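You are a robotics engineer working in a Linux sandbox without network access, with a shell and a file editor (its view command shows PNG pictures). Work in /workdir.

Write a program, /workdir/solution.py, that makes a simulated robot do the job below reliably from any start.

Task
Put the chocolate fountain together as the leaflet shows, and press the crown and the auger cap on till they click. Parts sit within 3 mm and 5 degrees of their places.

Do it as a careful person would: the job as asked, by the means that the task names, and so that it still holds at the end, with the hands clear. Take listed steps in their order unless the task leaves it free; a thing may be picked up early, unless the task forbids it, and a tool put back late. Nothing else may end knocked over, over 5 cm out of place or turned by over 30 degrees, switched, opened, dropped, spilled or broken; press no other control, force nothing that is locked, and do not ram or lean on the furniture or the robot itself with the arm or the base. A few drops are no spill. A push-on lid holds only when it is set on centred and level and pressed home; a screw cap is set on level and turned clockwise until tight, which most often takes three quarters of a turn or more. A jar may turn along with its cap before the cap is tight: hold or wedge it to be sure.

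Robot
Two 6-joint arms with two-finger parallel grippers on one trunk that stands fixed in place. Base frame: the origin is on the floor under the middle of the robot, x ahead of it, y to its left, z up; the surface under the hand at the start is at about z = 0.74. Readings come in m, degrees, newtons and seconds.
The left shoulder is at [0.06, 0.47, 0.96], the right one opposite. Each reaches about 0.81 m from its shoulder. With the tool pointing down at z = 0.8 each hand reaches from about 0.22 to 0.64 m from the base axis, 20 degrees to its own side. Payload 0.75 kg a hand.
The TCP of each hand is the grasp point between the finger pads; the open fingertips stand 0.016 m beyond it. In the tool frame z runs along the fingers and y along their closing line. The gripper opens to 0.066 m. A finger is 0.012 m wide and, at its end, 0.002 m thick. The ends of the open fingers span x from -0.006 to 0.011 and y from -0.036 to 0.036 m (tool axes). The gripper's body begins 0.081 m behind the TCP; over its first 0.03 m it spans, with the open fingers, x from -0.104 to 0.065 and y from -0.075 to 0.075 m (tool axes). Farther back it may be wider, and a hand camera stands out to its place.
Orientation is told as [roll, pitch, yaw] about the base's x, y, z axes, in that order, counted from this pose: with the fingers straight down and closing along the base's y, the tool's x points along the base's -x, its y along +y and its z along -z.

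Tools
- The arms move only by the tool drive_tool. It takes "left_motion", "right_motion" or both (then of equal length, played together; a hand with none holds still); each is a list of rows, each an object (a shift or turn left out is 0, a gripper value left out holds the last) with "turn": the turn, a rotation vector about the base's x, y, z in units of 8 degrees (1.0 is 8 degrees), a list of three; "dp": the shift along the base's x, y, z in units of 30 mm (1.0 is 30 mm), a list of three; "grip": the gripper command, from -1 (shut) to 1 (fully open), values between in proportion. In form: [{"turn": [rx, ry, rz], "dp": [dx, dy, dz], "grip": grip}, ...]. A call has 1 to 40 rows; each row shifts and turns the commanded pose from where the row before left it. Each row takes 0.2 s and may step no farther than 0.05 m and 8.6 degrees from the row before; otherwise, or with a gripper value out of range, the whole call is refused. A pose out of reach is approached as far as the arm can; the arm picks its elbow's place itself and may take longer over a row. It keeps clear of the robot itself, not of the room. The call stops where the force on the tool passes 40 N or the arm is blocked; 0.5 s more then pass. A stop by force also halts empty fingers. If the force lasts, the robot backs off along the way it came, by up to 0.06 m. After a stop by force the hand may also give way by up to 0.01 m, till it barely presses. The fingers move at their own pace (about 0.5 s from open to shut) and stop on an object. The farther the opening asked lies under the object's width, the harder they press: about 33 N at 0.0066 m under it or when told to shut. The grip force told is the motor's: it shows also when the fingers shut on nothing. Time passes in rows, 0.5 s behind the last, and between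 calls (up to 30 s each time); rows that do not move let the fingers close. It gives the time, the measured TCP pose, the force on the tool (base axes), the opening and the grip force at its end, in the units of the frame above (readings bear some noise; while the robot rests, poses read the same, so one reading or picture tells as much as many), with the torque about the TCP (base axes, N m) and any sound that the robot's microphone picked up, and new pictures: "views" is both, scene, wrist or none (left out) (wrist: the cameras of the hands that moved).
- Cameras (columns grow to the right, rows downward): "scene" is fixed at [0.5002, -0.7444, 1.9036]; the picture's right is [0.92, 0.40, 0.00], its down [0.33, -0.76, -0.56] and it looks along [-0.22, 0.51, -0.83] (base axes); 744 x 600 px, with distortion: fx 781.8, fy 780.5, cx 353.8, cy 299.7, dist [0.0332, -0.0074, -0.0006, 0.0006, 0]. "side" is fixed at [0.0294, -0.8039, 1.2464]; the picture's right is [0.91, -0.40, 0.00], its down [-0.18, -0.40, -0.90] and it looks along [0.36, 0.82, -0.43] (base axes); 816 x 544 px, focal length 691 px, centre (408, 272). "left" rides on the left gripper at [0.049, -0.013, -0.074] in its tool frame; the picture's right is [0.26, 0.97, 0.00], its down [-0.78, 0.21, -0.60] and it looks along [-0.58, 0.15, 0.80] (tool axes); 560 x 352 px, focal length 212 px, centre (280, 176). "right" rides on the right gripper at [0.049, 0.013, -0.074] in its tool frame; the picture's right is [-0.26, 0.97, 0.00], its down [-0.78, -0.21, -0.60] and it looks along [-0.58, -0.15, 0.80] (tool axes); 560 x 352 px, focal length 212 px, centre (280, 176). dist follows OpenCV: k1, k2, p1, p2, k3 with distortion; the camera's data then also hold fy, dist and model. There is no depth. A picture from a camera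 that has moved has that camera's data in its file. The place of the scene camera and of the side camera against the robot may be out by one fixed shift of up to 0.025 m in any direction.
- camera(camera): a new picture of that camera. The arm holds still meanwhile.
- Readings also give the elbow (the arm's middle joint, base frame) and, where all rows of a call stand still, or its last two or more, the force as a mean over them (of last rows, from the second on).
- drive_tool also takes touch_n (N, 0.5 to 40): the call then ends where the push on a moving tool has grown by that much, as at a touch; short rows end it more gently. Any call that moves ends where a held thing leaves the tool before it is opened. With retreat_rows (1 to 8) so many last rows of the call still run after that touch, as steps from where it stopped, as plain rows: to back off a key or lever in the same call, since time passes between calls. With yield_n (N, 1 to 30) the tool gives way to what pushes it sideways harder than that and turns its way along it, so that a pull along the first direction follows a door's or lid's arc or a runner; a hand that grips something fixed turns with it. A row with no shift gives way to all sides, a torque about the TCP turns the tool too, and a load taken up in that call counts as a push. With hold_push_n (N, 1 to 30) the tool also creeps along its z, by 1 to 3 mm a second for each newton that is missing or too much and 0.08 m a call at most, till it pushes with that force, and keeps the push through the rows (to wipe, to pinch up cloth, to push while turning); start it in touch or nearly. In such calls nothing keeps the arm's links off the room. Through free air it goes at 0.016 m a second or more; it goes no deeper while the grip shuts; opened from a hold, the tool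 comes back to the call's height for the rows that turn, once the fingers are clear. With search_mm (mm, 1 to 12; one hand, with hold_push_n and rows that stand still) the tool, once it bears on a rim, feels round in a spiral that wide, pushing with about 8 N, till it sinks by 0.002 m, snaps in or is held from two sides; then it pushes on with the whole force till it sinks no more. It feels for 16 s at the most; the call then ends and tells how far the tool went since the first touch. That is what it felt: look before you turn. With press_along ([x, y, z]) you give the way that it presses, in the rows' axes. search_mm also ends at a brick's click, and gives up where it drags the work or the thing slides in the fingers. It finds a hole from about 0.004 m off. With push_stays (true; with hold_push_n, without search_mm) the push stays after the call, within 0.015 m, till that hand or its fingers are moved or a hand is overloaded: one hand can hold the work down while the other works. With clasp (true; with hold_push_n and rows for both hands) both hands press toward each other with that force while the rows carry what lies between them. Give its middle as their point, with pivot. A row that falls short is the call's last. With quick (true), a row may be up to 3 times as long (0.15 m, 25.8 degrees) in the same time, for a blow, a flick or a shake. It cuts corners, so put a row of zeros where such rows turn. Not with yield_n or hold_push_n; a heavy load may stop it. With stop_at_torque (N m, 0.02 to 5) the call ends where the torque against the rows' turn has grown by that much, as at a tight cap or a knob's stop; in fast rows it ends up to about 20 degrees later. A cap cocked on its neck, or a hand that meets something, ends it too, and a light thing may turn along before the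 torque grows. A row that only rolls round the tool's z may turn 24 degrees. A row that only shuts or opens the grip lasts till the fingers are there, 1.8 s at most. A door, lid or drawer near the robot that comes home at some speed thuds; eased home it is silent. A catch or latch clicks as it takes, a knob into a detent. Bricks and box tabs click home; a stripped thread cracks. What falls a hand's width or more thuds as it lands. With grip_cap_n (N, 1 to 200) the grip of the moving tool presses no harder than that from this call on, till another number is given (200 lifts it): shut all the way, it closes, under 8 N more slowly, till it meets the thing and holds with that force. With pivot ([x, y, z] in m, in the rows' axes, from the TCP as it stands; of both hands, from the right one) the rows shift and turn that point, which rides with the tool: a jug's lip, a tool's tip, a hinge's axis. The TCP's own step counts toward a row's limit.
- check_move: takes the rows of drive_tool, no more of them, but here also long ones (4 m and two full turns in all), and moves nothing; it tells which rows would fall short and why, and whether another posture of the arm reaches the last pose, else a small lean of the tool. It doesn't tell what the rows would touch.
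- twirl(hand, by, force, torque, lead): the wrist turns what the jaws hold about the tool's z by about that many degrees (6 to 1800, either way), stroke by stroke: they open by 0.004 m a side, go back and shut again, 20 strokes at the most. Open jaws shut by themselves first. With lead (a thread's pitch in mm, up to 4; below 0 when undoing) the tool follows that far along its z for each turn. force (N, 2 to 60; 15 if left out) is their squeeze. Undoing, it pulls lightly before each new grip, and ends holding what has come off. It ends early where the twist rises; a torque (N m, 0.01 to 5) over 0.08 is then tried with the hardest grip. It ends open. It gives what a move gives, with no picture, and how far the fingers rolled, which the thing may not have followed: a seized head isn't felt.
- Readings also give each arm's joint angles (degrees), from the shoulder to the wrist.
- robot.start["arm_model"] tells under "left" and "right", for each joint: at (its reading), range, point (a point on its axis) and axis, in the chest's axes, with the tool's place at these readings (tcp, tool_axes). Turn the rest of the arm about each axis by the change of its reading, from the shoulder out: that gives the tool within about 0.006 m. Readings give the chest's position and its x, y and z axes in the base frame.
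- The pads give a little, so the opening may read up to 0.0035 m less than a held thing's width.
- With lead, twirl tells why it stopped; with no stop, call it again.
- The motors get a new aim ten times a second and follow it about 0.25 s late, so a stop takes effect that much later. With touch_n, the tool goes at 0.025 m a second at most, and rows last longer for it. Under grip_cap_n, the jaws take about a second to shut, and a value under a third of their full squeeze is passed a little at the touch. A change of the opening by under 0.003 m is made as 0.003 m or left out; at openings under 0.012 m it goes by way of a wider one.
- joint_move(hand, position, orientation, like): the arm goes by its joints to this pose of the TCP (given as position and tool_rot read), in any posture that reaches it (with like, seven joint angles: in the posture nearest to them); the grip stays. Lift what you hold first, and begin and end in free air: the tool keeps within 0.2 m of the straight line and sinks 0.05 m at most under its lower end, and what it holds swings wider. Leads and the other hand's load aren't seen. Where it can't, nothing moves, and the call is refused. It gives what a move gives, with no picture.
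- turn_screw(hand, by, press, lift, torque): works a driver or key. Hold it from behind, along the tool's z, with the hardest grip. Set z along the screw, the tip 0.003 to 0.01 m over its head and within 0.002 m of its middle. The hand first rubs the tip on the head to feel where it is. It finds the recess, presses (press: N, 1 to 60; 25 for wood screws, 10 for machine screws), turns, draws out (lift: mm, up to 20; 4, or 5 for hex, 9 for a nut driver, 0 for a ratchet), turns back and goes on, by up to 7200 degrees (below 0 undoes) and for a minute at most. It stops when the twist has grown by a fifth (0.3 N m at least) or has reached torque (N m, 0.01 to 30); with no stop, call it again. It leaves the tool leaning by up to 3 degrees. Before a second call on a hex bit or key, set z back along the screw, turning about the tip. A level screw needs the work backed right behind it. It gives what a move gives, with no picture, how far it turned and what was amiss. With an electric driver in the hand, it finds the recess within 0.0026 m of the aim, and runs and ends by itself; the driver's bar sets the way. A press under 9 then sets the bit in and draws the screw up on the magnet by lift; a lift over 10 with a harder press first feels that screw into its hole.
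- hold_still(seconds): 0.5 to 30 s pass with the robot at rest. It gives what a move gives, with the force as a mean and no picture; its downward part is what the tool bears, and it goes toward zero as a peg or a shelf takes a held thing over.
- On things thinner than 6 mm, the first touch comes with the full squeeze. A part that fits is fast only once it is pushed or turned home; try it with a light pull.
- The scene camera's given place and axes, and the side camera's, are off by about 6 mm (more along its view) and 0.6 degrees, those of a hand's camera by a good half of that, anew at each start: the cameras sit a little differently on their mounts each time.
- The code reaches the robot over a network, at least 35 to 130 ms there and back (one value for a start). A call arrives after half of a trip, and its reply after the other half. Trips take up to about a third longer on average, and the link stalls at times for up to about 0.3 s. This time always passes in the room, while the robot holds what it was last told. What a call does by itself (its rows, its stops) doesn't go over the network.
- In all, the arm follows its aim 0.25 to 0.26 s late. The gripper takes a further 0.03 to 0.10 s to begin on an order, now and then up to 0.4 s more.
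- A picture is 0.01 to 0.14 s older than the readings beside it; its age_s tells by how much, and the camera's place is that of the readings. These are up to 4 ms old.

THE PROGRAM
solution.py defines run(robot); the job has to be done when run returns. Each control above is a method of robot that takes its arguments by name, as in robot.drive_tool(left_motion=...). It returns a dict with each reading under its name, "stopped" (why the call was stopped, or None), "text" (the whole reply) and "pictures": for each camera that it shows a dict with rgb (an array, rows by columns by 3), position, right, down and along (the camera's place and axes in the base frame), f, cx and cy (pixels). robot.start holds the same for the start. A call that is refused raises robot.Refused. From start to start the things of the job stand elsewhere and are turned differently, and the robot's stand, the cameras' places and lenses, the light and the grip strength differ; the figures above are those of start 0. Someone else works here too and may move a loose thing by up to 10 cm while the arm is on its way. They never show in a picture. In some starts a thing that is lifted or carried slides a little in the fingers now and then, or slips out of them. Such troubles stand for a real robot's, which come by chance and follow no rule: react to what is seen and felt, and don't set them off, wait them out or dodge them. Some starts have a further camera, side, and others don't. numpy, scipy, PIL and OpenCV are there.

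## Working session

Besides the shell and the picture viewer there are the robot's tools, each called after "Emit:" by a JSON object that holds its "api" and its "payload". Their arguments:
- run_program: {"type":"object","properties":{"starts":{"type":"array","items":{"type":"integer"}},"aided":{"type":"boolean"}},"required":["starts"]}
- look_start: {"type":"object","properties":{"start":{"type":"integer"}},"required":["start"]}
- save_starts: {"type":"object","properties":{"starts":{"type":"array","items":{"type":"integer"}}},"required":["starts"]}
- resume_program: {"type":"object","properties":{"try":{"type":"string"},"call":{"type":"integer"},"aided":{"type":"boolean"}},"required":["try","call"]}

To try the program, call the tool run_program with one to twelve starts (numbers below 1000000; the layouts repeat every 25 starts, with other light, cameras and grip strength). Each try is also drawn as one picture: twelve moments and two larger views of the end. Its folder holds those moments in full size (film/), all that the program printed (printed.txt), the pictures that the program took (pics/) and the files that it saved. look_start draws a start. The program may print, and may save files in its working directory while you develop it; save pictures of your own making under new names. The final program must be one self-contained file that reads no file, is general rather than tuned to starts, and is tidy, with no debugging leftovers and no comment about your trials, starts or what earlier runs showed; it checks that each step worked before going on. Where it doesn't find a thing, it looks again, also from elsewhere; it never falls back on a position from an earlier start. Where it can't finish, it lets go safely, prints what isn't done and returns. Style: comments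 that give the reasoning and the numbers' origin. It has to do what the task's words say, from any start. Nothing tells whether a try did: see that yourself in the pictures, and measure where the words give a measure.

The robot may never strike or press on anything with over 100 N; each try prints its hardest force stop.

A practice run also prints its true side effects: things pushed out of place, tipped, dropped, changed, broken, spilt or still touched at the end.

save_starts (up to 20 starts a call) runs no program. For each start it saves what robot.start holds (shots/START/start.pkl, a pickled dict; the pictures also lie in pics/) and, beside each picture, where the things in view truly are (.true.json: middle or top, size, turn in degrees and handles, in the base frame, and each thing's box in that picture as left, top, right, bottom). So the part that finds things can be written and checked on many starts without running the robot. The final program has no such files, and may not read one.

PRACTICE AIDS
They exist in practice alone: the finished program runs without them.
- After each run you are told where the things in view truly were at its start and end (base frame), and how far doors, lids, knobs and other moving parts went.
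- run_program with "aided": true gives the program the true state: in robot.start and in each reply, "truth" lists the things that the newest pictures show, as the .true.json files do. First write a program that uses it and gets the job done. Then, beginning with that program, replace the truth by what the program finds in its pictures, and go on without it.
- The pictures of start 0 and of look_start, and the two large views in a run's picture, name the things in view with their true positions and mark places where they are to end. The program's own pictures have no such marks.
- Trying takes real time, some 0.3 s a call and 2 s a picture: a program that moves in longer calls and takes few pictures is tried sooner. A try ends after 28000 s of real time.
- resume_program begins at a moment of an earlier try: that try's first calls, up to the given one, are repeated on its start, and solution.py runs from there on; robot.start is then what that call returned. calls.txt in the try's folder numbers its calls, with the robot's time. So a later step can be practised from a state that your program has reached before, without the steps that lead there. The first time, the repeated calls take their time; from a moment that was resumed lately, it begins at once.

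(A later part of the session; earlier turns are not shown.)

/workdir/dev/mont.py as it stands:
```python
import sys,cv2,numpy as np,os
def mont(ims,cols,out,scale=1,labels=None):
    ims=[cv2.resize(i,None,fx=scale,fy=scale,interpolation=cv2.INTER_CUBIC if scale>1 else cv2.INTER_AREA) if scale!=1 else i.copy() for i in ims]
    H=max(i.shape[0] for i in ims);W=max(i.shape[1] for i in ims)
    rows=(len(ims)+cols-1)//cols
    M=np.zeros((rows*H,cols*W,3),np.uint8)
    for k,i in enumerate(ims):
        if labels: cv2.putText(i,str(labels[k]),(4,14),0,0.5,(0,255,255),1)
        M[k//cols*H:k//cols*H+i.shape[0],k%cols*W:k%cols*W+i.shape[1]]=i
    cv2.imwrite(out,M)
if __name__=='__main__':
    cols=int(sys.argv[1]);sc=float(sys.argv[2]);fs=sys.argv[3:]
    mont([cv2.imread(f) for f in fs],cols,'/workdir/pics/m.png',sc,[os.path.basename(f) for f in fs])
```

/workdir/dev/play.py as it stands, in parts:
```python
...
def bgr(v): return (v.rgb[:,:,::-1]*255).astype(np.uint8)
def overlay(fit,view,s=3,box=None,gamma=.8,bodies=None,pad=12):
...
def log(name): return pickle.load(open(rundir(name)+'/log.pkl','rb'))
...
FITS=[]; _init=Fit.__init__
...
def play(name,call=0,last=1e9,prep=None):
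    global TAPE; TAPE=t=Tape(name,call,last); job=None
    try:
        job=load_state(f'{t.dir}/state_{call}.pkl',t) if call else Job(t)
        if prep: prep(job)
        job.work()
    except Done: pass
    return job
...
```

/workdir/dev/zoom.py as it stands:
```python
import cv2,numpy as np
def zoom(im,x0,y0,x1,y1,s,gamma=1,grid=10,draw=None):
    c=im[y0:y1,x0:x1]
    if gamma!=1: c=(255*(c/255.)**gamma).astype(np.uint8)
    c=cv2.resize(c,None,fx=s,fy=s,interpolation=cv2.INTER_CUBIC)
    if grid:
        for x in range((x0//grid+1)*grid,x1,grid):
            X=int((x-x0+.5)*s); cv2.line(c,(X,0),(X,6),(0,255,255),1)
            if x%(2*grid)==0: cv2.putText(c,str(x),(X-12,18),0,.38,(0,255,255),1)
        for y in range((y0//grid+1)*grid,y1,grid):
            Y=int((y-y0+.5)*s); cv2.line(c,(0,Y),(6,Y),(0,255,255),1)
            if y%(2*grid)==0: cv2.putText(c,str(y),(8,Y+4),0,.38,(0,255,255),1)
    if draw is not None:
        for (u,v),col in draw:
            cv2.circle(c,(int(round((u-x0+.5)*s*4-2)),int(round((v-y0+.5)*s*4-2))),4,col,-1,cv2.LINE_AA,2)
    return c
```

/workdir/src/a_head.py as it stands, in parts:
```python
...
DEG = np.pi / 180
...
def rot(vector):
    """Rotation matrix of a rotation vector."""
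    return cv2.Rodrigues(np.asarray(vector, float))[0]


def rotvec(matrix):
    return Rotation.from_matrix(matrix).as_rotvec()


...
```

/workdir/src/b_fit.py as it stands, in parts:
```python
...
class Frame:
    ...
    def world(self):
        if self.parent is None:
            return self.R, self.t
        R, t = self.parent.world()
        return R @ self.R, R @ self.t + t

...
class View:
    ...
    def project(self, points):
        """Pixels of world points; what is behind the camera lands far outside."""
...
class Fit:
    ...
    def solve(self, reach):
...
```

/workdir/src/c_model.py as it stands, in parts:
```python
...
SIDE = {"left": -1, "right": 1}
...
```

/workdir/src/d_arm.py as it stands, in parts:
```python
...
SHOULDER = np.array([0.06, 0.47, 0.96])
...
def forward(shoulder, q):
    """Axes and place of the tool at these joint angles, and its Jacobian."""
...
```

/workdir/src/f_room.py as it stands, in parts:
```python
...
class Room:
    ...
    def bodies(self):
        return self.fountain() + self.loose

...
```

Emit:
{"api": "run_program", "payload": {"starts": [1,16,22], "aided": true}}

```text
start 1: the program ran to its end; ended at 195 s after 165 calls; force stops 0; side effects: none; picture: runs/012_start1/film.png
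truly, at the start (base frame, m): fountain base middle [0.459, -0.06, 0.791], turned -92.0 degrees; auger bearing middle [0.338, -0.167, 0.744], turned 102.0 degrees; fountain auger middle [0.5, 0.133, 0.829], turned -60.0 degrees; fountain tower middle [0.38, 0.084, 0.824], turned 166.0 degrees; large tier middle [0.495, -0.235, 0.755], turned -90.0 degrees; tier spacer middle [0.426, 0.183, 0.746], turned 27.0 degrees; medium tier middle [0.367, -0.309, 0.755], turned 68.0 degrees; tier spacer middle [0.338, -0.433, 0.746], turned -22.0 degrees; small tier middle [0.346, 0.279, 0.755], turned -115.0 degrees; fountain crown middle [0.506, -0.394, 0.751], turned -172.0 degrees; auger cap middle [0.329, 0.118, 0.75], turned -90.0 degrees; leaflet middle [0.669, -0.285, 0.873], turned -90.0 degrees
truly, at the end (base frame, m): fountain base middle [0.459, -0.06, 0.791], turned -92.0 degrees; auger bearing middle [0.459, -0.059, 0.822], turned 99.0 degrees; fountain auger middle [0.459, -0.06, 0.915], turned -73.0 degrees; fountain tower middle [0.459, -0.06, 0.89], turned 166.0 degrees; large tier middle [0.495, -0.235, 0.755], turned -90.0 degrees; tier spacer middle [0.426, 0.183, 0.746], turned 27.0 degrees; medium tier middle [0.367, -0.309, 0.755], turned 68.0 degrees; tier spacer middle [0.338, -0.433, 0.746], turned -22.0 degrees; small tier middle [0.346, 0.279, 0.755], turned -115.0 degrees; fountain crown middle [0.506, -0.394, 0.751], turned -172.0 degrees; auger cap middle [0.329, 0.118, 0.75], turned -90.0 degrees; leaflet middle [0.669, -0.285, 0.873], turned -90.0 degrees
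true [-0.1, -0.3, 225.0] 0 inn [-0.2, 0.1, 0.1] [0.1, -0.1, -0.0] sup 0.62 0.70 0.00 0.77
  see [1.4, 0.3, 219.1] [-0.2, -0.4] true [3.3, 0.6, 218.0] 1 inn [-0.1, 0.0, -0.0] [0.0, 0.1, 0.2] sup 0.61 0.69 0.00 0.79
  trimmed [0.0, -1.6, -8.3]  z 215 [0.2, -1.9, 0.9]    z 202 [2.1, -2.8, 7.8]  
  see [2.0, -2.8, 209.9] [-0.7, 0.7] true [4.1, -3.0, 208.0] 1 inn [-0.1, -0.0, 0.2] [-0.1, 0.0, -0.0] sup 0.63 0.70 0.00 0.79
  z 208 [-2.6, -0.0, -8.4]    z 186 [-0.4, 0.4, -0.2]    z 172 [-1.0, 0.6, 0.6]    z 155 [0.3, 0.2, 5.1]  
  see [0.5, 0.7, 159.5] [0.0, -0.2] true [2.0, 1.3, 158.0] 0 inn [-0.1, 0.3, -0.1] [0.0, -0.1, -0.1] sup 0.62 0.74 0.00 0.79

  see [0.5, 0.7, 159.1] [-0.0, -0.2] true [2.0, 1.3, 157.0] 0 inn [-0.1, 0.1, -0.3] [0.0, -0.0, 0.1] sup 0.62 0.75 0.00 0.80
  mounted [1.7, -2.3, 145.4] [0.3, 0.6] sup 0.20 [([0.459, -0.06, 0.89], 0)] [([0.459, -0.06, 0.791], 0)]
[call 162] large tier right 25.0 [58.0, 0.0, 80.0] room 4.0
  tight route -1000.0
  hover: moved [-12.0, -12.0, 0.0] score 0.00 support 0.00 [([0.495, -0.235, 0.755], 0)]
Traceback (most recent call last):
  File "solution.py", line 1267, in run
    else: _main(r)
          ~~~~~^^^
  File "solution.py", line 1218, in run
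    def run(robot): Job(robot).work()
                    ~~~~~~~~~~~~~~~^^
  File "solution.py", line 1214, in work
    held=s.pick(arm,body,h,at); s.place(arm,held,step); s.step+=1
  File "solution.py", line 1123, in pick
    arm.move(body.t+h*UP+2*MM*UP,at,PAD,step=.012,opening=w); arm.settle(body.t+h*UP,at,PAD,within=1*MM,tries=2)
    ~~~~~~~~^^^^^^^^^^^^^^^^^^^^^^^^^^^^^^^^^^^^^^^^^^^^^^^^
  File "solution.py", line 698, in move
    return self.follow(self.line(start, (target, self.attitude), point, step)[0], **options)
           ~~~~~~~~~~~^^^^^^^^^^^^^^^^^^^^^^^^^^^^^^^^^^^^^^^^^^^^^^^^^^^^^^^^^^^^^^^^^^^^^^
  File "solution.py", line 639, in follow
    reply = self.drive(aims, **options)
  File "solution.py", line 627, in drive
    reply = self.rig.call("drive_tool", **{self.name + "_motion": rows[first:first + 40]})
  File "solution.py", line 553, in call
    reply = getattr(self.robot, tool)(**arguments)
  File "solution.py", line 1258, in f
    r = getattr(s.r, n)(**k); s.log.append((n, k, s.pack(r))); return r
Refused: row 1 steps farther than a row can; nothing moved

start 16: the program ran to its end; ended at 475 s after 385 calls; force stops 0; side effects: none; picture: runs/012_start16/film.png
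truly, at the start (base frame, m): fountain base middle [0.485, 0.05, 0.791], turned -90.0 degrees; auger bearing middle [0.353, 0.127, 0.744], turned 108.0 degrees; fountain auger middle [0.519, 0.207, 0.829], turned -80.0 degrees; fountain tower middle [0.425, 0.414, 0.824], turned -177.0 degrees; large tier middle [0.529, -0.161, 0.755], turned -84.0 degrees; tier spacer middle [0.48, 0.28, 0.746], turned 10.0 degrees; medium tier middle [0.362, -0.247, 0.755], turned -75.0 degrees; tier spacer middle [0.329, -0.137, 0.746], turned 72.0 degrees; small tier middle [0.358, 0.32, 0.755], turned 148.0 degrees; fountain crown middle [0.444, -0.37, 0.751], turned -73.0 degrees; auger cap middle [0.335, -0.002, 0.75], turned -110.0 degrees; leaflet middle [0.676, 0.265, 0.873], turned 90.0 degrees; leaflet middle [0.714, -0.181, 0.873], turned -88.0 degrees
truly, at the end (base frame, m): fountain base middle [0.485, 0.05, 0.791], turned -90.0 degrees; auger bearing middle [0.485, 0.05, 0.822], turned 114.0 degrees; fountain auger middle [0.485, 0.05, 0.915], turned -91.0 degrees; fountain tower middle [0.486, 0.05, 0.89], turned 147.0 degrees; large tier middle [0.486, 0.05, 0.861], turned -63.0 degrees; tier spacer middle [0.486, 0.051, 0.882], turned -9.0 degrees; medium tier middle [0.486, 0.051, 0.903], turned -58.0 degrees; tier spacer middle [0.485, 0.051, 0.924], turned 94.0 degrees; small tier middle [0.485, 0.05, 0.945], turned 132.0 degrees; fountain crown middle [0.444, -0.37, 0.751], turned -73.0 degrees; auger cap middle [0.335, -0.002, 0.75], turned -110.0 degrees; carousel post middle [0.564, -0.451, 0.819], turned -90.0 degrees; carousel spindle middle [0.564, -0.52, 0.832], turned -90.0 degrees; carousel post middle [0.564, -0.589, 0.819], turned -90.0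 degrees
0.4, 2.2, 3.6]  
  see [-0.1, 1.3, 148.4] [-0.6, -0.2] true [1.2, 1.1, 149.0] 1 inn [-0.2, -0.2, 0.1] [-0.4, -0.4, -0.2] sup 0.71 0.75 0.93 0.78
  mounted [0.1, 0.9, 147.8] [0.0, 0.3] sup 0.67 [([0.486, 0.051, 0.903], 0)] [([0.485, 0.05, 0.791], 0)]
[call 302] spacer left 8.5 [40.0, 0.0, 0.0] room 39.099998474121094
  hover: moved [1.4, 0.3, -0.3] score 0.69 support 0.77 [([0.486, 0.051, 0.882], 0), ([0.329, -0.137, 0.746], 0)]
  miss [-0.5, -0.8, 0.8] width 43.7 33.3
  in hand: shift [-0.4, 0.5, 0.4] support 0.70 lean [-0.4, 0.3] width 43.7 [([0.486, 0.051, 0.882], 0), ([0.329, -0.135, 0.785], 0)]
  see [-0.7, -0.7, 278.1] [0.1, 0.1] true [-0.0, -0.0, 277.2] 1 inn [0.1, 0.4, 0.1] [-0.2, 0.1, 0.3] sup 0.64 0.69 0.00 0.94
  see [-0.9, -0.1, 235.1] [0.1, -0.3] true [-1.0, 0.0, 234.2] 1 inn [0.0, -0.5, 0.0] [0.1, -0.0, 0.2] sup 0.63 0.66 1.00 0.81
  trimmed [-0.2, -0.2, -3.1]  z 229 [0.2, -1.0, 2.8]    z 218 [0.8, -1.2, 1.9]    z 202 [0.6, 1.0, 1.9]    z 189 [-0.7, 0.5, 2.6]    z 178 [-0.0, 0.4, 1.3]  
  see [-0.7, 0.0, 178.5] [2.3, 0.0] true [-0.2, 1.0, 178.2] 0 inn [0.2, -0.8, -0.4] [-0.1, -0.1, -0.3] sup 0.56 0.75 0.14 0.89
  mounted [-0.5, -0.2, 178.3] [2.4, -0.2] sup 0.63 [([0.486, 0.051, 0.882], 0), ([0.485, 0.051, 0.924], 0)] [([0.485, 0.05, 0.791], 0)]
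[call 338] small tier left 25.0 [40.0, 0.0, 0.0] room 44.5
  hover: moved [6.7, 6.0, 1.5] score 0.53 support 0.71 [([0.358, 0.32, 0.755], 0)]
  miss [-0.1, 0.9, 0.1] width 43.8 32.7
  in hand: shift [0.7, 0.2, -0.0] support 0.68 lean [0.5, 0.4] width 43.8 [([0.361, 0.326, 0.798], 1)]
  see [-1.0, -1.2, 284.9] [-1.1, 0.8] true [-0.7, -0.2, 284.0] 2 inn [0.7, 0.4, 0.1] [-0.1, -0.1, 0.2] sup 0.64 0.58 0.00 0.89
  see [-1.1, -0.2, 235.0] [0.1, -0.4] true [-1.0, 0.1, 235.0] 1 inn [-0.0, 0.2, -0.5] [0.0, -0.1, -0.1] sup 0.67 0.61 0.00 0.72
  trimmed [1.1, 0.6, -3.5]  z 229 [3.6, -0.1, 5.3]  
  see [3.4, -0.0, 234.3] [-0.8, -0.2] true [4.2, 0.1, 235.0] 2 inn [0.1, -0.0, 0.0] [-0.1, -0.1, -0.3] sup 0.65 0.63 0.00 0.66
  see [0.1, -0.1, 233.4] [0.5, -0.6] true [0.9, 0.2, 234.0] 0 inn [0.2, 0.0, -0.2] [-0.0, -0.0, 0.1] sup 0.66 0.62 0.00 0.72
  trimmed [0.1, -0.1, -4.5]  z 229 [0.1, -0.0, 1.8]    z 217 [-0.1, 0.2, 0.5]    z 203 [-0.7, -0.1, -0.1]    z 189 [-0.7, 0.4, 1.0]  
  see [-0.9, -0.5, 190.5] [0.1, 0.2] true [-0.0, -0.0, 190.0] 0 inn [-0.3, -0.6, 0.6] [0.1, 0.0, 0.3] sup 0.65 0.68 0.01 0.80
  mounted [-0.8, -0.6, 189.8] [0.2, 0.0] sup 0.67 [([0.485, 0.05, 0.945], 0)] [([0.485, 0.05, 0.791], 0)]
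[call 383]

start 22: the program ran to its end; ended at 97 s after 99 calls; force stops 0; side effects: cf seal is still touched; picture: runs/012_start22/film.png
truly, at the start (base frame, m): fountain base middle [0.473, -0.047, 0.791], turned -88.0 degrees; auger bearing middle [0.352, 0.07, 0.744], turned 3.0 degrees; fountain auger middle [0.412, 0.091, 0.829], turned -82.0 degrees; fountain tower middle [0.502, 0.149, 0.824], turned 112.0 degrees; large tier middle [0.509, -0.232, 0.755], turned -82.0 degrees; tier spacer middle [0.377, 0.16, 0.746], turned -1.0 degrees; medium tier middle [0.364, -0.368, 0.755], turned -106.0 degrees; tier spacer middle [0.395, -0.199, 0.746], turned 143.0 degrees; small tier middle [0.511, 0.306, 0.755], turned 153.0 degrees; fountain crown middle [0.472, -0.352, 0.751], turned 112.0 degrees; auger cap middle [0.465, 0.089, 0.75], turned -16.0 degrees; leaflet middle [0.676, 0.165, 0.873], turned 90.0 degrees; leaflet middle [0.71, -0.286, 0.873], turned -94.0 degrees
truly, at the end (base frame, m): fountain base middle [0.473, -0.047, 0.791], turned -88.0 degrees; auger bearing middle [0.473, -0.047, 0.846], turned 6.0 degrees; fountain auger middle [0.412, 0.091, 0.829], turned -82.0 degrees; fountain tower middle [0.502, 0.149, 0.824], turned 112.0 degrees; large tier middle [0.509, -0.232, 0.755], turned -82.0 degrees; tier spacer middle [0.377, 0.16, 0.746], turned -1.0 degrees; medium tier middle [0.364, -0.368, 0.755], turned -106.0 degrees; tier spacer middle [0.395, -0.199, 0.746], turned 143.0 degrees; small tier middle [0.511, 0.306, 0.755], turned 153.0 degrees; fountain crown middle [0.472, -0.352, 0.751], turned 112.0 degrees; auger cap middle [0.465, 0.089, 0.75], turned -16.0 degrees; leaflet middle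 [0.676, 0.165, 0.873], turned 90.0 degrees; leaflet middle [0.71, -0.286, 0.873], turned -94.0 degrees; pepper grinder barrel middle [0.865, -0.06, 0.787], turned -90.0 degrees; pepper grinder head middle [0.87, -0.155, 0.756], turned -90.0 degrees; pepper grinder foot middle [0.88, 0.07, 0.823], turned -90.0 degrees
offsets [[1.2, -0.1, 0.0, -2.4, 1.2, 2.5], [-1.4, -0.6, 0.2, 4.0, -0.2, -1.3]] support 0.77
[call 32] bearing left 8.0 [30.0, 0.0, 0.0] room 16.0
  hover: moved [0.3, -2.4, -0.2] score 0.72 support 0.78 [([0.352, 0.07, 0.744], 0)]
  miss [0.6, 0.3, -0.2] width 25.0 33.0
  in hand: shift [-0.2, 0.5, 0.0] support 0.79 lean [-0.3, -0.2] width 25.0 [([0.352, 0.072, 0.783], 0)]
  see [1.6, 2.4, 111.3] [1.0, -0.1] true [-0.1, 3.0, 112.0] 0 inn [-0.1, 0.5, -0.9] [-3.8, 1.8, -1.6] sup 0.75 0.35 0.87 0.82
  see [-1.9, 0.1, 102.4] [0.5, 0.1] true [-3.0, 1.0, 103.0] 1 inn [-0.1, 0.1, 0.0] [-0.0, 0.2, -0.2] sup 0.76 0.53 0.84 0.81
  trimmed [-1.6, 1.3, -4.8]  z 97 [-0.8, 0.7, 4.1]  
  see [-0.8, 0.4, 101.2] [0.4, 0.0] true [-2.0, 1.0, 102.0] 1 inn [0.1, -0.2, 0.2] [-0.1, -0.0, -0.1] sup 0.76 0.53 0.83 0.81
  see [-0.2, 1.5, 101.6] [-0.1, -0.6] true [-2.0, 2.0, 102.0] 1 inn [-0.1, 0.2, -0.1] [0.0, -0.1, 0.0] sup 0.77 0.55 0.84 0.82
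  trimmed [-0.1, 0.1, -5.2]  z 97 [0.4, -0.7, 4.0]  
  see [0.6, -0.8, 101.2] [-0.3, 0.2] true [-1.0, -0.0, 102.0] 1 inn [0.1, -0.1, 0.2] [0.0, 0.1, 0.0] sup 0.76 0.56 0.82 0.82
  see [-0.3, -0.7, 102.7] [0.0, 0.3] true [-2.0, -0.0, 103.0] 1 inn [0.2, 0.0, -0.2] [0.0, 0.1, 0.0] sup 0.78 0.50 0.83 0.81
  trimmed [1.0, -0.7, -4.6]  z 97 [1.6, -1.5, 4.4]  
  see [1.4, -1.4, 101.3] [-0.4, 0.6] true [0.0, -0.0, 102.0] 2 inn [-0.1, 0.1, -0.2] [-0.1, -0.0, -0.1] sup 0.77 0.56 0.83 0.81
  see [-0.5, 0.5, 103.0] [0.1, -0.2] true [-2.0, 1.0, 104.0] 1 inn [-0.0, -0.2, 0.3] [0.0, -0.0, -0.0] sup 0.77 0.50 0.84 0.80
  trimmed [-0.6, 1.0, -4.6]  z 97 [1.2, -0.9, 4.7]  
  see [1.4, -0.7, 101.6] [-0.3, 0.0] true [0.0, -0.0, 102.0] 1 inn [0.1, 0.2, -0.0] [0.1, 0.0, 0.1] sup 0.77 0.48 0.84 0.80
Traceback (most recent call last):
  File "solution.py", line 1267, in run
    else: _main(r)
          ~~~~~^^^
  File "solution.py", line 1218, in run
    def run(robot): Job(robot).work()
                    ~~~~~~~~~~~~~~~^^
  File "solution.py", line 1214, in work
    held=s.pick(arm,body,h,at); s.place(arm,held,step); s.step+=1
                                ~~~~~~~^^^^^^^^^^^^^^^
  File "solution.py", line 1186, in place
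    else: raise SystemExit
          ^^^^^^^^^^^^^^^^
SystemExit
```

```bash
cd /workdir; cat runs/012_start1/printed.txt | cut -c1-420 | sed 's/, /,/g'
```

```text
offsets [[-1.4,-0.2,0.1,2.4,-1.8,-0.2],[0.4,0.6,-1.0,-2.4,2.4,-4.0]] support 0.55
[call 32] bearing right 8.0 [30.0,0.0,0.0] room 40.4
  hover: moved [3.5,1.0,-0.6] score 0.65 support 0.72 [([0.338,-0.167,0.744],0)]
  miss [0.5,0.8,0.2] width 25.2 33.3
  in hand: shift [-0.6,-0.3,1.5] support 0.74 lean [0.9,1.0] width 25.2 [([0.339,-0.168,0.784],0)]
  see [-2.5,-1.7,110.9] [0.9,0.4] true [-4.1,-3.0,112.0] 1 inn [-2.5,-0.6,-0.7] [-0.6,-0.8,-0.5] sup 0.38 0.75 0.63 0.81
  see [0.4,-0.4,104.6] [0.1,0.4] true [-1.0,-2.0,106.0] 2 inn [-0.2,0.0,-0.0] [0.0,-0.2,0.0] sup 0.20 0.76 0.65 0.83
  trimmed [0.7,-0.8,-3.3]  z 97 [1.9,0.3,2.8]    z 86 [1.9,1.0,0.4]    z 74 [1.8,1.0,2.5]  
  see [1.5,0.7,77.0] [-0.1,0.6] true [0.0,-0.0,78.0] 2 inn [-0.1,0.1,-0.0] [0.1,-0.1,0.3] sup 0.15 0.73 0.67 0.74
  mounted [-0.3,-0.5,77.3] [-0.5,-0.3] sup 0.67 [([0.459,-0.06,0.822],0)] [([0.459,-0.06,0.791],0)]
[call 63] auger left 100.0 [40.0,0.0,0.0] room 18.100000381469727
  hover: moved [-1.3,-1.2,0.5] score 0.28 support 0.57 [([0.5,0.133,0.829],0)]
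  miss [-0.5,0.9,-0.4] width 25.2 33.1
  in hand: shift [-1.0,-0.1,0.5] support 0.65 lean [0.2,-0.2] width 25.2 [([0.501,0.133,0.87],0)]
  see [-2.7,-0.6,105.1] [0.2,-0.5] true [-3.3,-0.3,104.2] 0 inn [0.8,-0.2,-1.3] [-0.2,-0.4,0.2] sup 0.62 0.54 0.79 0.71
  see [0.5,-1.1,102.4] [0.5,0.2] true [0.3,-0.4,102.2] 1 inn [0.0,0.0,-0.2] [-0.1,-0.1,0.1] sup 0.63 0.54 0.78 0.71
  trimmed [0.6,-0.4,-8.1]  z 97 [0.7,-0.4,0.9]    z 84 [1.9,-2.7,9.5]  
  see [-0.0,-0.4,93.5] [0.8,-0.5] true [-0.2,-0.1,93.2] 0 inn [0.1,-0.0,0.1] [-0.2,-0.0,-0.2] sup 0.59 0.54 0.78 0.68
  z 91 [-2.1,1.1,-2.2]    z 82 [-0.1,-1.1,4.6]  
  see [0.1,-0.4,86.5] [-0.4,0.0] true [-0.4,-0.0,86.2] 1 inn [0.1,-0.0,-0.2] [0.1,0.0,0.2] sup 0.58 0.49 0.77 0.70
  mounted [0.3,-0.7,86.5] [0.1,-0.2] sup 0.55 [([0.46,-0.06,0.915],0)] [([0.459,-0.06,0.791],0)]
[call 101] tower left 90.0 [55.0,0.0,0.0] room 41.0
  hover: moved [4.9,1.5,-0.5] score 0.38 support 0.43 [([0.38,0.084,0.824],0)]
  miss [0.2,0.1,-0.5] width 35.5 33.4
  in hand: shift [-1.5,-2.2,-1.1] support 0.70 lean [1.5,1.1] width 35.5 [([0.386,0.089,0.862],2)]
  see [2.3,1.1,274.5] [-0.3,-0.5] true [2.4,0.7,273.0] 1 inn [-0.5,-0.8,0.4] [-0.9,1.2,-0.7] sup 0.60 0.69 0.00 0.71
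  see [0.8,0.4,217.6] [-0.1,-0.0] true [2.1,1.0,216.0] 0 inn [-0.4,-0.2,-0.2] [0.1,0.1,0.3] sup 0.59 0.70 0.00 0.75
  trimmed [-1.6,1.9,-11.6]  z 215 [-0.9,-0.3,11.1]  
  see [-1.0,-0.2,226.1] [0.1,0.2] true [-0.1,-0.3,225.0] 0 inn [-0.2,0.1,0.1] [0.1,-0.1,-0.0] sup 0.62 0.70 0.00 0.77
  see [1.4,0.3,219.1] [-0.2,-0.4] true [3.3,0.6,218.0] 1 inn [-0.1,0.0,-0.0] [0.0,0.1,0.2] sup 0.61 0.69 0.00 0.79
  trimmed [0.0,-1.6,-8.3]  z 215 [0.2,-1.9,0.9]    z 202 [2.1,-2.8,7.8]  
  see [2.0,-2.8,209.9] [-0.7,0.7] true [4.1,-3.0,208.0] 1 inn [-0.1,-0.0,0.2] [-0.1,0.0,-0.0] sup 0.63 0.70 0.00 0.79
  z 208 [-2.6,-0.0,-8.4]    z 186 [-0.4,0.4,-0.2]    z 172 [-1.0,0.6,0.6]    z 155 [0.3,0.2,5.1]  
  see [0.5,0.7,159.5] [0.0,-0.2] true [2.0,1.3,158.0] 0 inn [-0.1,0.3,-0.1] [0.0,-0.1,-0.1] sup 0.62 0.74 0.00 0.79

  see [0.5,0.7,159.1] [-0.0,-0.2] true [2.0,1.3,157.0] 0 inn [-0.1,0.1,-0.3] [0.0,-0.0,0.1] sup 0.62 0.75 0.00 0.80
  mounted [1.7,-2.3,145.4] [0.3,0.6] sup 0.20 [([0.459,-0.06,0.89],0)] [([0.459,-0.06,0.791],0)]
[call 162] large tier right 25.0 [58.0,0.0,80.0] room 4.0
  tight route -1000.0
  hover: moved [-12.0,-12.0,0.0] score 0.00 support 0.00 [([0.495,-0.235,0.755],0)]
Traceback (most recent call last):
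  File "solution.py",line 1267,in run
    else: _main(r)
          ~~~~~^^^
  File "solution.py",line 1218,in run
    def run(robot): Job(robot).work()
                    ~~~~~~~~~~~~~~~^^
  File "solution.py",line 1214,in work
    held=s.pick(arm,body,h,at); s.place(arm,held,step); s.step+=1
  File "solution.py",line 1123,in pick
    arm.move(body.t+h*UP+2*MM*UP,at,PAD,step=.012,opening=w); arm.settle(body.t+h*UP,at,PAD,within=1*MM,tries=2)
    ~~~~~~~~^^^^^^^^^^^^^^^^^^^^^^^^^^^^^^^^^^^^^^^^^^^^^^^^
  File "solution.py",line 698,in move
    return self.follow(self.line(start,(target,self.attitude),point,step)[0],**options)
           ~~~~~~~~~~~^^^^^^^^^^^^^^^^^^^^^^^^^^^^^^^^^^^^^^^^^^^^^^^^^^^^^^^^^^^^^^^^^^^^^^
  File "solution.py",line 639,in follow
    reply = self.drive(aims,**options)
  File "solution.py",line 627,in drive
    reply = self.rig.call("drive_tool",**{self.name + "_motion": rows[first:first + 40]})
  File "solution.py",line 553,in call
    reply = getattr(self.robot,tool)(**arguments)
  File "solution.py",line 1258,in f
    r = getattr(s.r,n)(**k); s.log.append((n,k,s.pack(r))); return r
Refused: row 1 steps farther than a row can; nothing moved
```

```bash
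cd /workdir/dev; cat > aims.py <<'E'
from play import *
def aims(name):
    """per drive call: index, hand, aim path, joints before, joints after, reply"""
    L=log(name); cmd={}; out=[]; last={}
    def joints(r,h):
        sd=SIDE[h]; sh=SHOULDER*[1,-sd,1]; q=np.radians(np.delete(r[h+'_joint angles'],2))*np.array([sd,1,1,sd,1,sd]); _,t,J=forward(sh,q)
        return q+np.linalg.pinv(J[:3])@(r[h+'_position']-t)
    for i,(n,k,r) in enumerate(L):
        if n=='joint_move':
            h=k['hand']; sd=SIDE[h]; cmd[h]=np.radians(np.delete(k['like'],2))*np.array([sd,1,1,sd,1,sd])
        if n=='drive_tool':
            for h in SIDE:
                if h+'_motion' in k and h in cmd:
                    sh=SHOULDER*[1,-SIDE[h],1]; q=cmd[h]; R,t,_=forward(sh,q); P=[q]
                    for row in k[h+'_motion']:
                        t=t+np.array(row['dp'])*.03; R=rot(np.array(row.get('turn',[0,0,0]))*8*DEG)@R
                        for _ in range(6):
                            R1,t1,J=forward(sh,q); q=q+np.linalg.solve(J.T@J+1e-8*np.eye(6),J.T@np.r_[t-t1,rotvec(R@R1.T)])
                        P.append(q)
                    cmd[h]=q; out.append((i,h,np.array(P),last[h],joints(r,h),r))
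        if 'left_position' in r:
            for h in SIDE: last[h]=joints(r,h)
    return out
if __name__=='__main__':
    a,b=int(sys.argv[2]),int(sys.argv[3])
    f=lambda v:' '.join('%5.2f'%x for x in v[:5]/DEG)
    for i,h,P,q0,q1,r in aims(sys.argv[1]):
        if a<=i<=b: print(i,h[0],'%2d'%(len(P)-1),'daim',f(P[-1]-P[0]),'| dq',f(q1-q0),'| lag',f(q1-P[-1]),'| z %.1f'%(r[h+'_position'][2]*1e3))
E
python aims.py 012_start1 71 96; echo; python aims.py 012_start22 40 72
```

```text
71 l  4 daim  0.00 -6.26 -1.68 -0.00  6.18 | dq  0.04 -4.61 -1.48  0.30  6.12 | lag  0.15  1.81  1.29 -0.01 -0.17 | z 887.6
73 l 16 daim -15.45 16.40 -39.49 -0.35 24.94 | dq -15.85 15.00 -40.01 -0.51 24.91 | lag -0.24  0.42  0.77 -0.17 -0.20 | z 955.0
74 r 21 daim 30.66 32.03 12.44  0.43 -94.55 | dq 30.46 31.18 12.84  2.13 -94.31 | lag -0.00 -0.27  0.40  1.64  0.56 | z 933.8
77 l  2 daim  0.28 -2.39 -0.27 -0.22 -0.12 | dq  0.28 -0.61  0.17 -0.18 -0.02 | lag -0.24  2.22  1.55  0.17 -0.24 | z 958.4
78 l  2 daim -0.00  2.06  1.74  0.00 -1.10 | dq  0.24  0.81 -0.11 -0.41 -0.11 | lag  0.00  0.97 -0.30 -0.25  0.75 | z 950.2
79 l  2 daim -0.00  0.00 -0.00 -0.57 -0.28 | dq  0.01  0.00  0.02 -0.30 -0.08 | lag  0.01  0.97 -0.28  0.03  0.95 | z 950.2
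80 l  2 daim  0.00  0.00 -0.00 -0.27 -0.23 | dq  0.03  0.03  0.23 -0.40 -0.87 | lag  0.03  1.00 -0.05 -0.10  0.31 | z 950.1
83 l  2 daim  0.00 -0.00 -0.00  0.44  0.54 | dq -0.02  0.02  0.44  0.10  0.32 | lag  0.01  1.02  0.39 -0.44  0.10 | z 945.9
84 l  2 daim -0.00  0.00 -0.00  0.04 -0.89 | dq -0.03 -0.03  0.01 -0.01 -0.28 | lag -0.02  0.99  0.40 -0.48  0.71 | z 946.8
85 l  2 daim  0.00 -0.00  0.00  0.16 -0.32 | dq -0.09  0.01  0.08  0.60 -0.52 | lag -0.11  1.01  0.48 -0.04  0.51 | z 947.1
86 l  2 daim -0.00 -0.00  0.00 -0.00  0.38 | dq -0.01 -0.00  0.37  0.10 -0.52 | lag -0.12  1.01  0.85  0.06 -0.39 | z 945.5
87 l  2 daim -0.00  0.04  0.11  0.00 -0.44 | dq -0.00 -0.00  0.00  0.02 -0.00 | lag -0.12  0.96  0.75  0.08  0.05 | z 945.5
88 l  4 daim -0.00  0.63  1.58  0.00 -2.22 | dq -0.04  0.07  1.12 -0.01 -1.98 | lag -0.16  0.40  0.28  0.07  0.28 | z 940.8
91 l  2 daim -0.23 -3.14  1.55  0.52 -0.80 | dq -0.10 -1.29  1.51  0.10 -0.90 | lag -0.03  2.25  0.25 -0.35  0.19 | z 946.4
92 l  1 daim -0.00 -0.00 -1.12  0.00  0.29 | dq -0.02 -0.55  0.14  0.10 -0.26 | lag -0.05  1.71  1.50 -0.25 -0.37 | z 952.2
93 l  4 daim  0.00  2.53  2.52  0.00 -2.47 | dq -0.02  0.88  1.29 -0.10 -1.53 | lag -0.07  0.05  0.28 -0.35  0.58 | z 936.1
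94 l  2 daim  0.00  0.00 -0.00  0.34 -0.47 | dq -0.05  0.03  0.38  0.61 -0.70 | lag -0.12  0.08  0.65 -0.09  0.35 | z 934.5
95 l  3 daim -0.00  0.31  0.52  0.00 -0.83 | dq -0.03  0.14  0.12 -0.01 -0.70 | lag -0.15 -0.08  0.25 -0.09  0.48 | z 933.6

41 l 16 daim  2.93 22.20 -56.76  0.30 35.37 | dq  2.64 20.92 -56.96  0.39 35.97 | lag -0.12  0.48 -0.22  0.02  0.57 | z 875.1
42 r 21 daim 32.24 36.23  7.92 -4.35 -92.70 | dq 32.13 35.94  7.51 -6.19 -92.55 | lag -0.29  0.14  0.04 -1.90  0.33 | z 924.1
45 l  1 daim -0.35 -2.26  0.92 -0.14 -1.23 | dq -0.07 -0.36  0.90 -0.09 -1.12 | lag  0.16  2.46 -0.07  0.07  0.57 | z 873.0
46 l  1 daim  0.00  0.00 -1.05  0.00  0.00 | dq -0.03 -0.05 -0.65 -0.21  0.17 | lag  0.13  2.42  0.33 -0.14  0.74 | z 877.7
47 l  1 daim -0.00  0.00  1.02  0.20  0.01 | dq  0.01 -0.06  0.72  0.00 -0.49 | lag  0.15  2.35  0.04 -0.33  0.24 | z 874.3
48 l  3 daim -0.00  2.33  0.51  0.00 -0.92 | dq -0.04  0.27  0.68  0.29 -0.91 | lag  0.11  0.30  0.21 -0.04  0.25 | z 868.1
49 l  2 daim  0.00 -0.00  0.00 -0.77 -0.06 | dq  0.01  0.16  0.04 -0.28  0.05 | lag  0.12  0.46  0.25  0.45  0.35 | z 865.9
50 l  2 daim -0.00 -0.00  0.00 -0.34 -0.25 | dq -0.02  0.21 -0.05 -0.80 -0.04 | lag  0.10  0.67  0.20 -0.01  0.56 | z 863.9
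53 l  2 daim  0.00 -0.00  0.00  0.73 -0.37 | dq -0.00 -0.02  0.04 -0.00 -0.46 | lag  0.10  0.64  0.24 -0.75  0.47 | z 864.7
54 l  2 daim  0.00  0.00 -0.00  0.54  0.72 | dq -0.01  0.03 -0.03  1.10  0.36 | lag  0.09  0.67  0.21 -0.19  0.11 | z 864.0
55 l  2 daim  0.00 -0.00  0.00 -0.69 -0.97 | dq -0.01  0.02  0.02 -0.50 -0.79 | lag  0.08  0.69  0.23 -0.00  0.28 | z 865.1
56 l  2 daim  0.00  0.00 -0.00  0.00  1.14 | dq -0.02  0.03  0.03 -0.01  1.01 | lag  0.06  0.72  0.26 -0.01  0.15 | z 862.7
57 l  2 daim -0.00  0.28  0.28  0.00 -1.24 | dq  0.04  0.07 -0.02 -0.09 -0.31 | lag  0.09  0.51 -0.04 -0.10  1.08 | z 862.6
60 l  2 daim -0.00 -2.62 -1.70  0.53  2.41 | dq -0.06 -0.71 -0.85  0.79  1.54 | lag  0.04  2.42  0.80  0.16  0.22 | z 873.9
61 l  1 daim  0.00 -0.03  0.97 -0.20 -0.68 | dq -0.07  0.00  0.07 -0.39 -0.52 | lag -0.03  2.45 -0.10 -0.03  0.37 | z 874.3
62 l  3 daim -0.00  2.37  0.53  0.00 -0.96 | dq -0.02  0.42  0.68 -0.20 -1.03 | lag -0.05  0.50  0.05 -0.23  0.30 | z 866.6
63 l  2 daim  0.00  0.00  0.00  0.74  0.64 | dq -0.00  0.04  0.11  0.60  0.13 | lag -0.05  0.54  0.16 -0.38 -0.21 | z 865.2
64 l  2 daim  0.00 -0.00  0.00 -0.25 -0.81 | dq  0.00  0.20 -0.05  0.20  0.03 | lag -0.04  0.74  0.12  0.07  0.63 | z 863.2
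67 l  2 daim -0.00  0.00 -0.00 -0.28 -0.38 | dq  0.01  0.17 -0.21 -0.20  0.00 | lag -0.03  0.91 -0.09  0.15  1.01 | z 862.7
68 l  2 daim  0.00 -0.00 -0.00 -0.12 -0.19 | dq -0.03 -0.02  0.03 -0.01 -0.36 | lag -0.06  0.88 -0.06  0.27  0.84 | z 863.4
69 l  2 daim  0.00  0.00  0.00  0.00  0.71 | dq  0.03 -0.00  0.13  0.01  0.02 | lag -0.03  0.88  0.07  0.28  0.15 | z 862.5
70 l  2 daim  0.00 -0.00  0.00 -0.12 -0.63 | dq -0.00  0.01 -0.01 -0.10 -0.01 | lag -0.03  0.89  0.06  0.30  0.78 | z 862.4
71 l  2 daim -0.00  0.26  0.25  0.00 -0.51 | dq -0.01  0.03 -0.00 -0.00 -0.31 | lag -0.05  0.66 -0.19  0.30  0.98 | z 862.6
```

```bash
cd /workdir/dev; cat ../runs/012_start22/pics/044_right.json; echo; cat > t3.py <<'E'
from play import *
play('012_start22',32,99); F=FITS[-1]; print(len(FITS))
ims=[]
for f in (FITS[2],FITS[-1]):
  for v in f.views:
    c=v.project(f.bodies[1].t+[0,0,.095]).astype(int); h=int(.035*212/np.linalg.norm(v.frame.world()[1]-f.bodies[1].t-[0,0,.1]))
    box=np.r_[np.maximum(c-h,0),np.minimum(c+h,v.size)]
    ims+= [zoom(bgr(v),*box,380/(2*h),.8,0),overlay(f,v,380/(2*h),box)]
mont(ims,4,'../pics/m.png')
E
python t3.py | tail -1
```

```text
  see [1.4, -0.7, 101.6] [-0.3, 0.0] true [0.0, -0.0, 102.0] 1 inn [0.1, 0.2, -0.0] [0.1, 0.0, 0.1] sup 0.77 0.48 0.84 0.80cat: ../runs/012_start22/pics/044_right.json: No such file or directory
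```

View /workdir/pics/m.png

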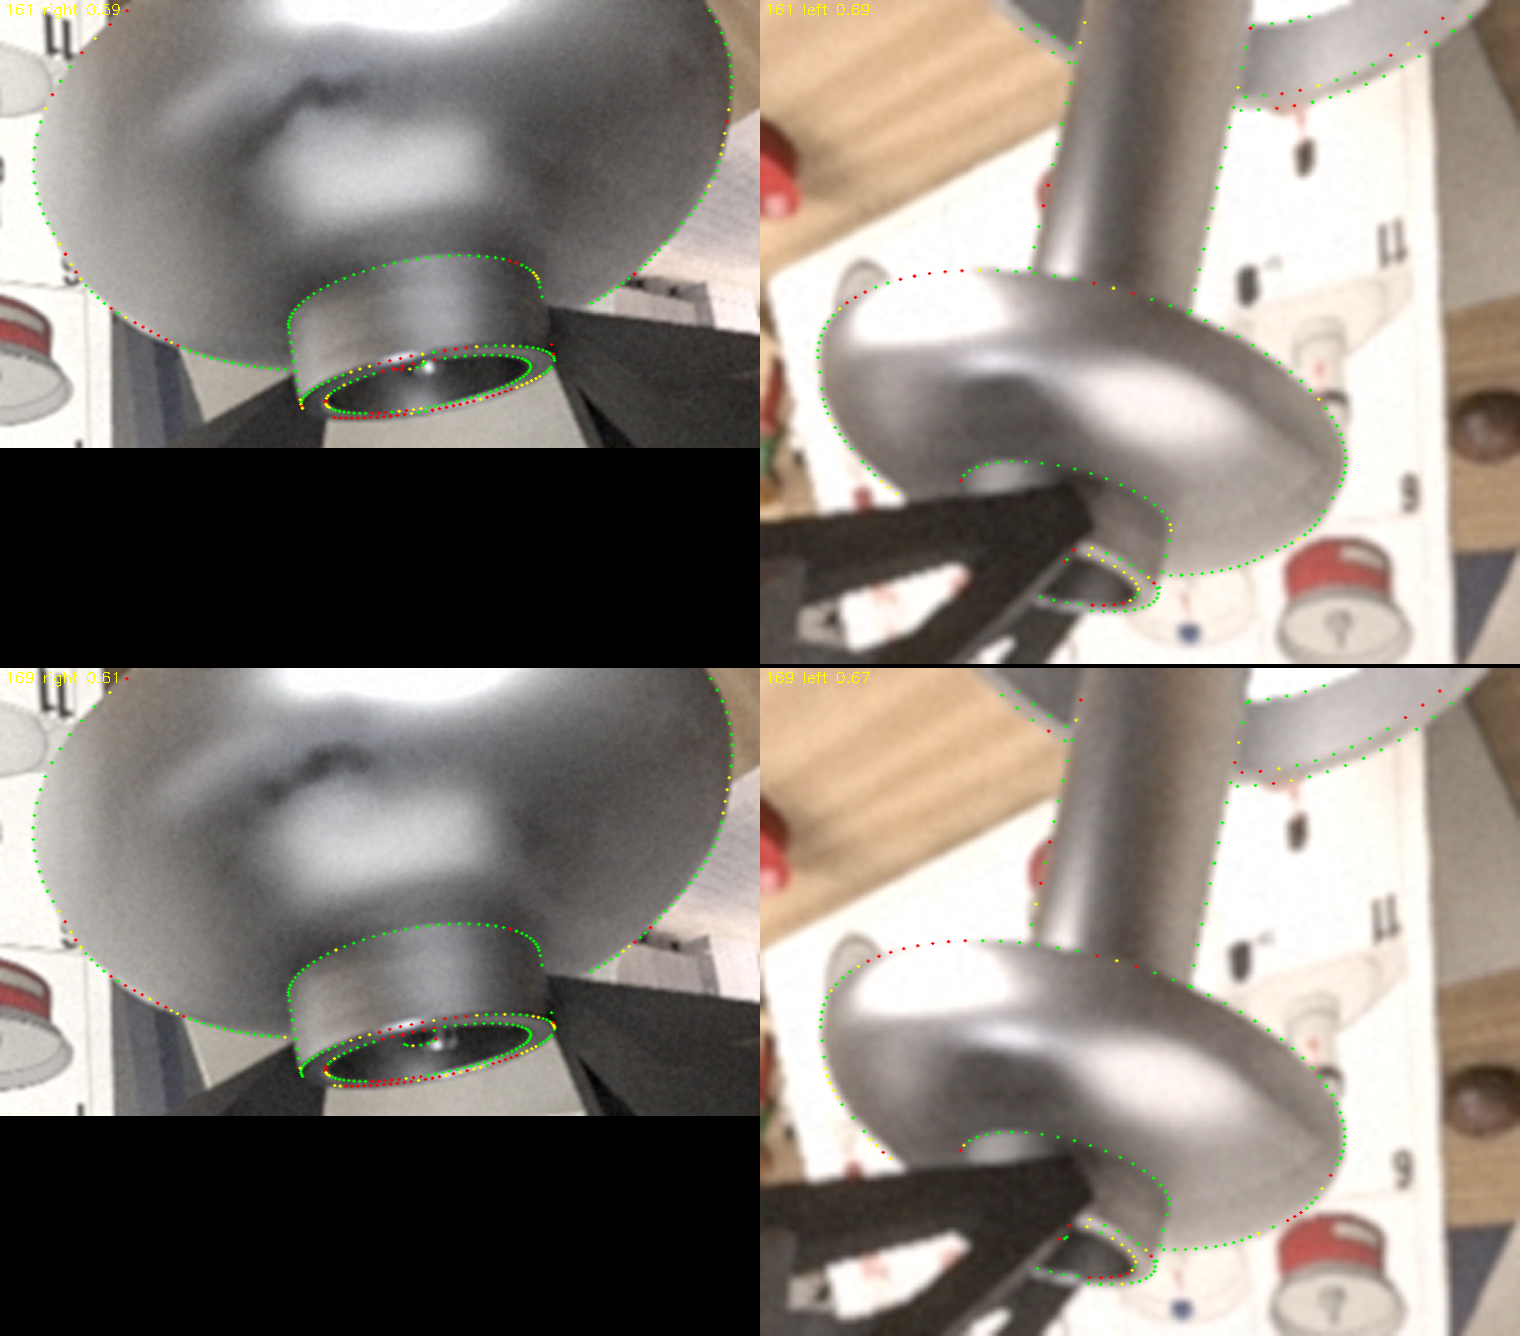

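```bash
cd /workdir/dev; sed -i 's/except Done: pass/except (Done,SystemExit): pass/' play.py; cat ../runs/012_start22/pics/04[34]_*.json | tr -d ' \n' | cut -c1-900; echo; python t3.py | tail -1
```

```text
11cat: '../runs/012_start22/pics/04[34]_*.json': No such file or directory
```

View /workdir/pics/m.png

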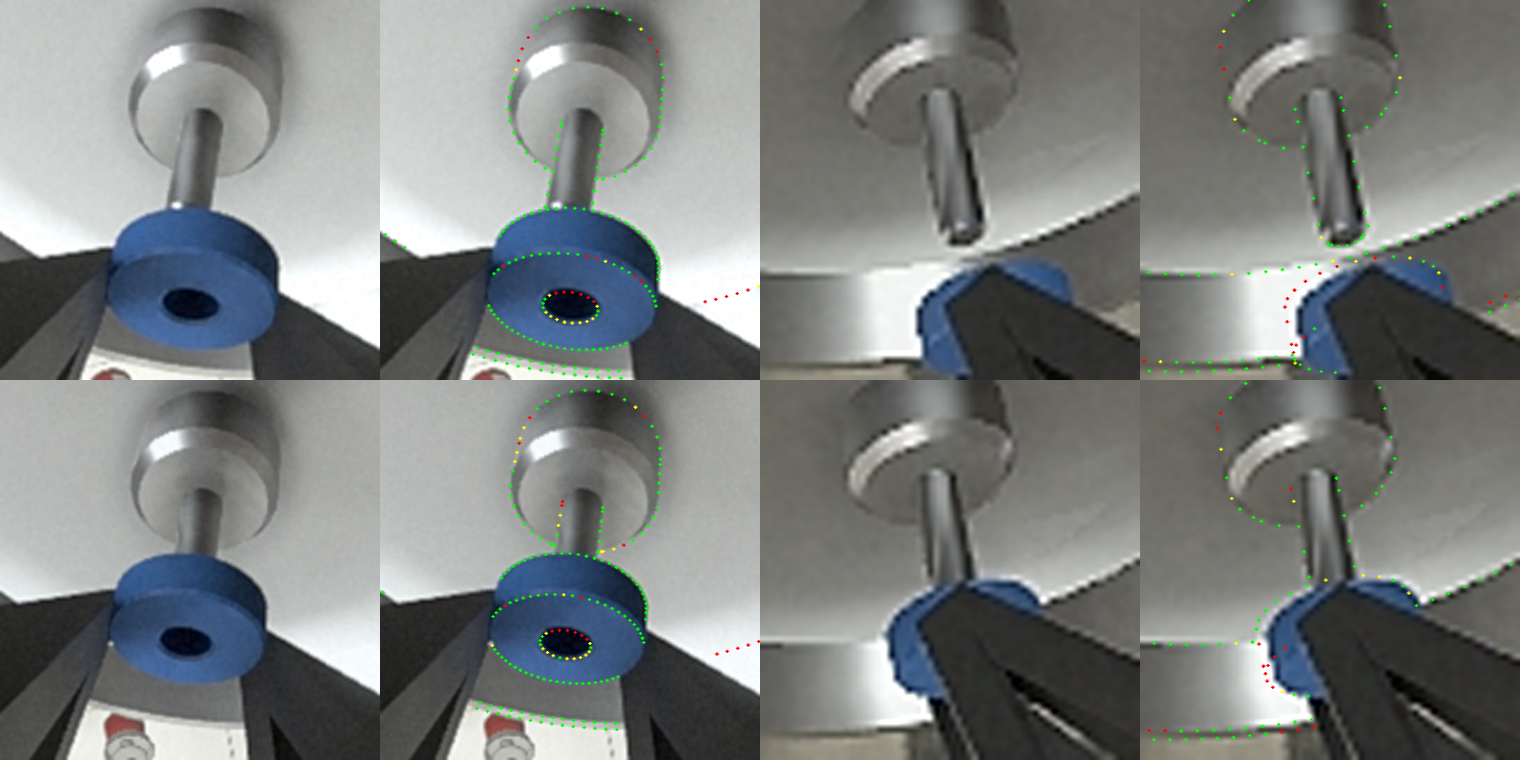

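```bash
cd /workdir/dev; cat > t4.py <<'E'
from play import *
L=log('012_start22')
p=L[43][2]['pictures']; print({k:{a:b for a,b in v.items() if a!='rgb'} for k,v in p.items()})
last={}; M={h:[] for h in SIDE}
for i,(n,k,r) in enumerate(L):
    if 'left_position' in r: last=r
    for h,p in r.get('pictures',{}).items():
        if h in SIDE:
            sd=SIDE[h]; sh=SHOULDER*[1,-sd,1]; q=np.radians(np.delete(last[h+'_joint angles'],2))*np.array([sd,1,1,sd,1,sd]); _,t,J=forward(sh,q)
            q=q+np.linalg.pinv(J[:3])@(last[h+'_position']-t); R,t,_=forward(sh,q)
            C=Rotation.from_matrix(np.array([p['right'],p['down'],p['along']]).T).as_matrix()
            M[h].append((i,R.T@(p['position']-t),R.T@C,p['age_s']))
for h in SIDE:
    for i,t,R,age in M[h][:1]+M[h][5:16]: print(h[0],i,((t-M[h][0][1])*1e3).round(1),(rotvec(R@M[h][0][2].T)/DEG).round(2),age)
E
python t4.py
```

```text
{'left': {'position': array([0.409 , 0.0026, 0.9117]), 'right': array([ 0.6005,  0.7908, -0.1185]), 'down': array([ 0.3787, -0.1506,  0.9132]), 'along': array([ 0.7043, -0.5932, -0.3899]), 'f': 211.5, 'cx': 280.0, 'cy': 176.0, 'age_s': 0.043}}
l 0 [0. 0. 0.] [0. 0. 0.] 0.04
l 12 [0.5 1.2 0.9] [ 0.01 -0.02  0.02] 0.016
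l 14 [0.3 1.  0.6] [-0.04  0.04  0.07] 0.029
l 16 [ 0.1 -0.   0.5] [-0.03 -0.03  0.13] 0.042
l 34 [0.5 1.5 0.9] [0.02 0.02 0.14] 0.017
l 40 [0.1 1.1 1. ] [0.03 0.02 0.09] 0.032
l 43 [0.3 1.1 0.9] [ 0.03 -0.01  0.07] 0.043
l 51 [0.4 1.2 0.7] [0.01 0.03 0.15] 0.014
l 58 [0.2 0.9 1. ] [ 0.02 -0.04  0.06] 0.024
l 65 [0.5 1.2 0.7] [0.01 0.03 0.03] 0.045
l 72 [0.3 1.2 0.8] [ 0.03 -0.02  0.03] 0.032
l 78 [0.1 1.3 1.2] [ 0.01 -0.05  0.03] 0.017
r 0 [0. 0. 0.] [0. 0. 0.] 0.042
r 27 [ 0.6 -0.6  0.2] [ 0.05 -0.14 -0.06] 0.014
r 29 [0.2 0.1 0.4] [0.05 0.01 0.01] 0.027
r 31 [ 0.4  0.5 -0.2] [ 0.01  0.06 -0.02] 0.04
r 44 [0.3 0.1 0.4] [ 0.05 -0.05  0.04] 0.035
r 52 [ 0.  -0.   0.5] [0.05 0.   0.01] 0.039
r 59 [-0.1 -0.1  0.4] [ 0.08  0.06 -0.  ] 0.017
r 66 [ 0.  -0.3  0.4] [0.07 0.02 0.  ] 0.037
r 73 [-0.  -0.1  0.7] [ 0.06  0.   -0.02] 0.038
r 79 [ 0.1 -0.4  0.5] [ 0.07 -0.01 -0.04] 0.042
r 86 [ 0.1 -0.3  0.3] [ 0.06  0.03 -0.05] 0.02
r 92 [ 0.2 -0.3  0.3] [ 0.06  0.03 -0.05] 0.024
```

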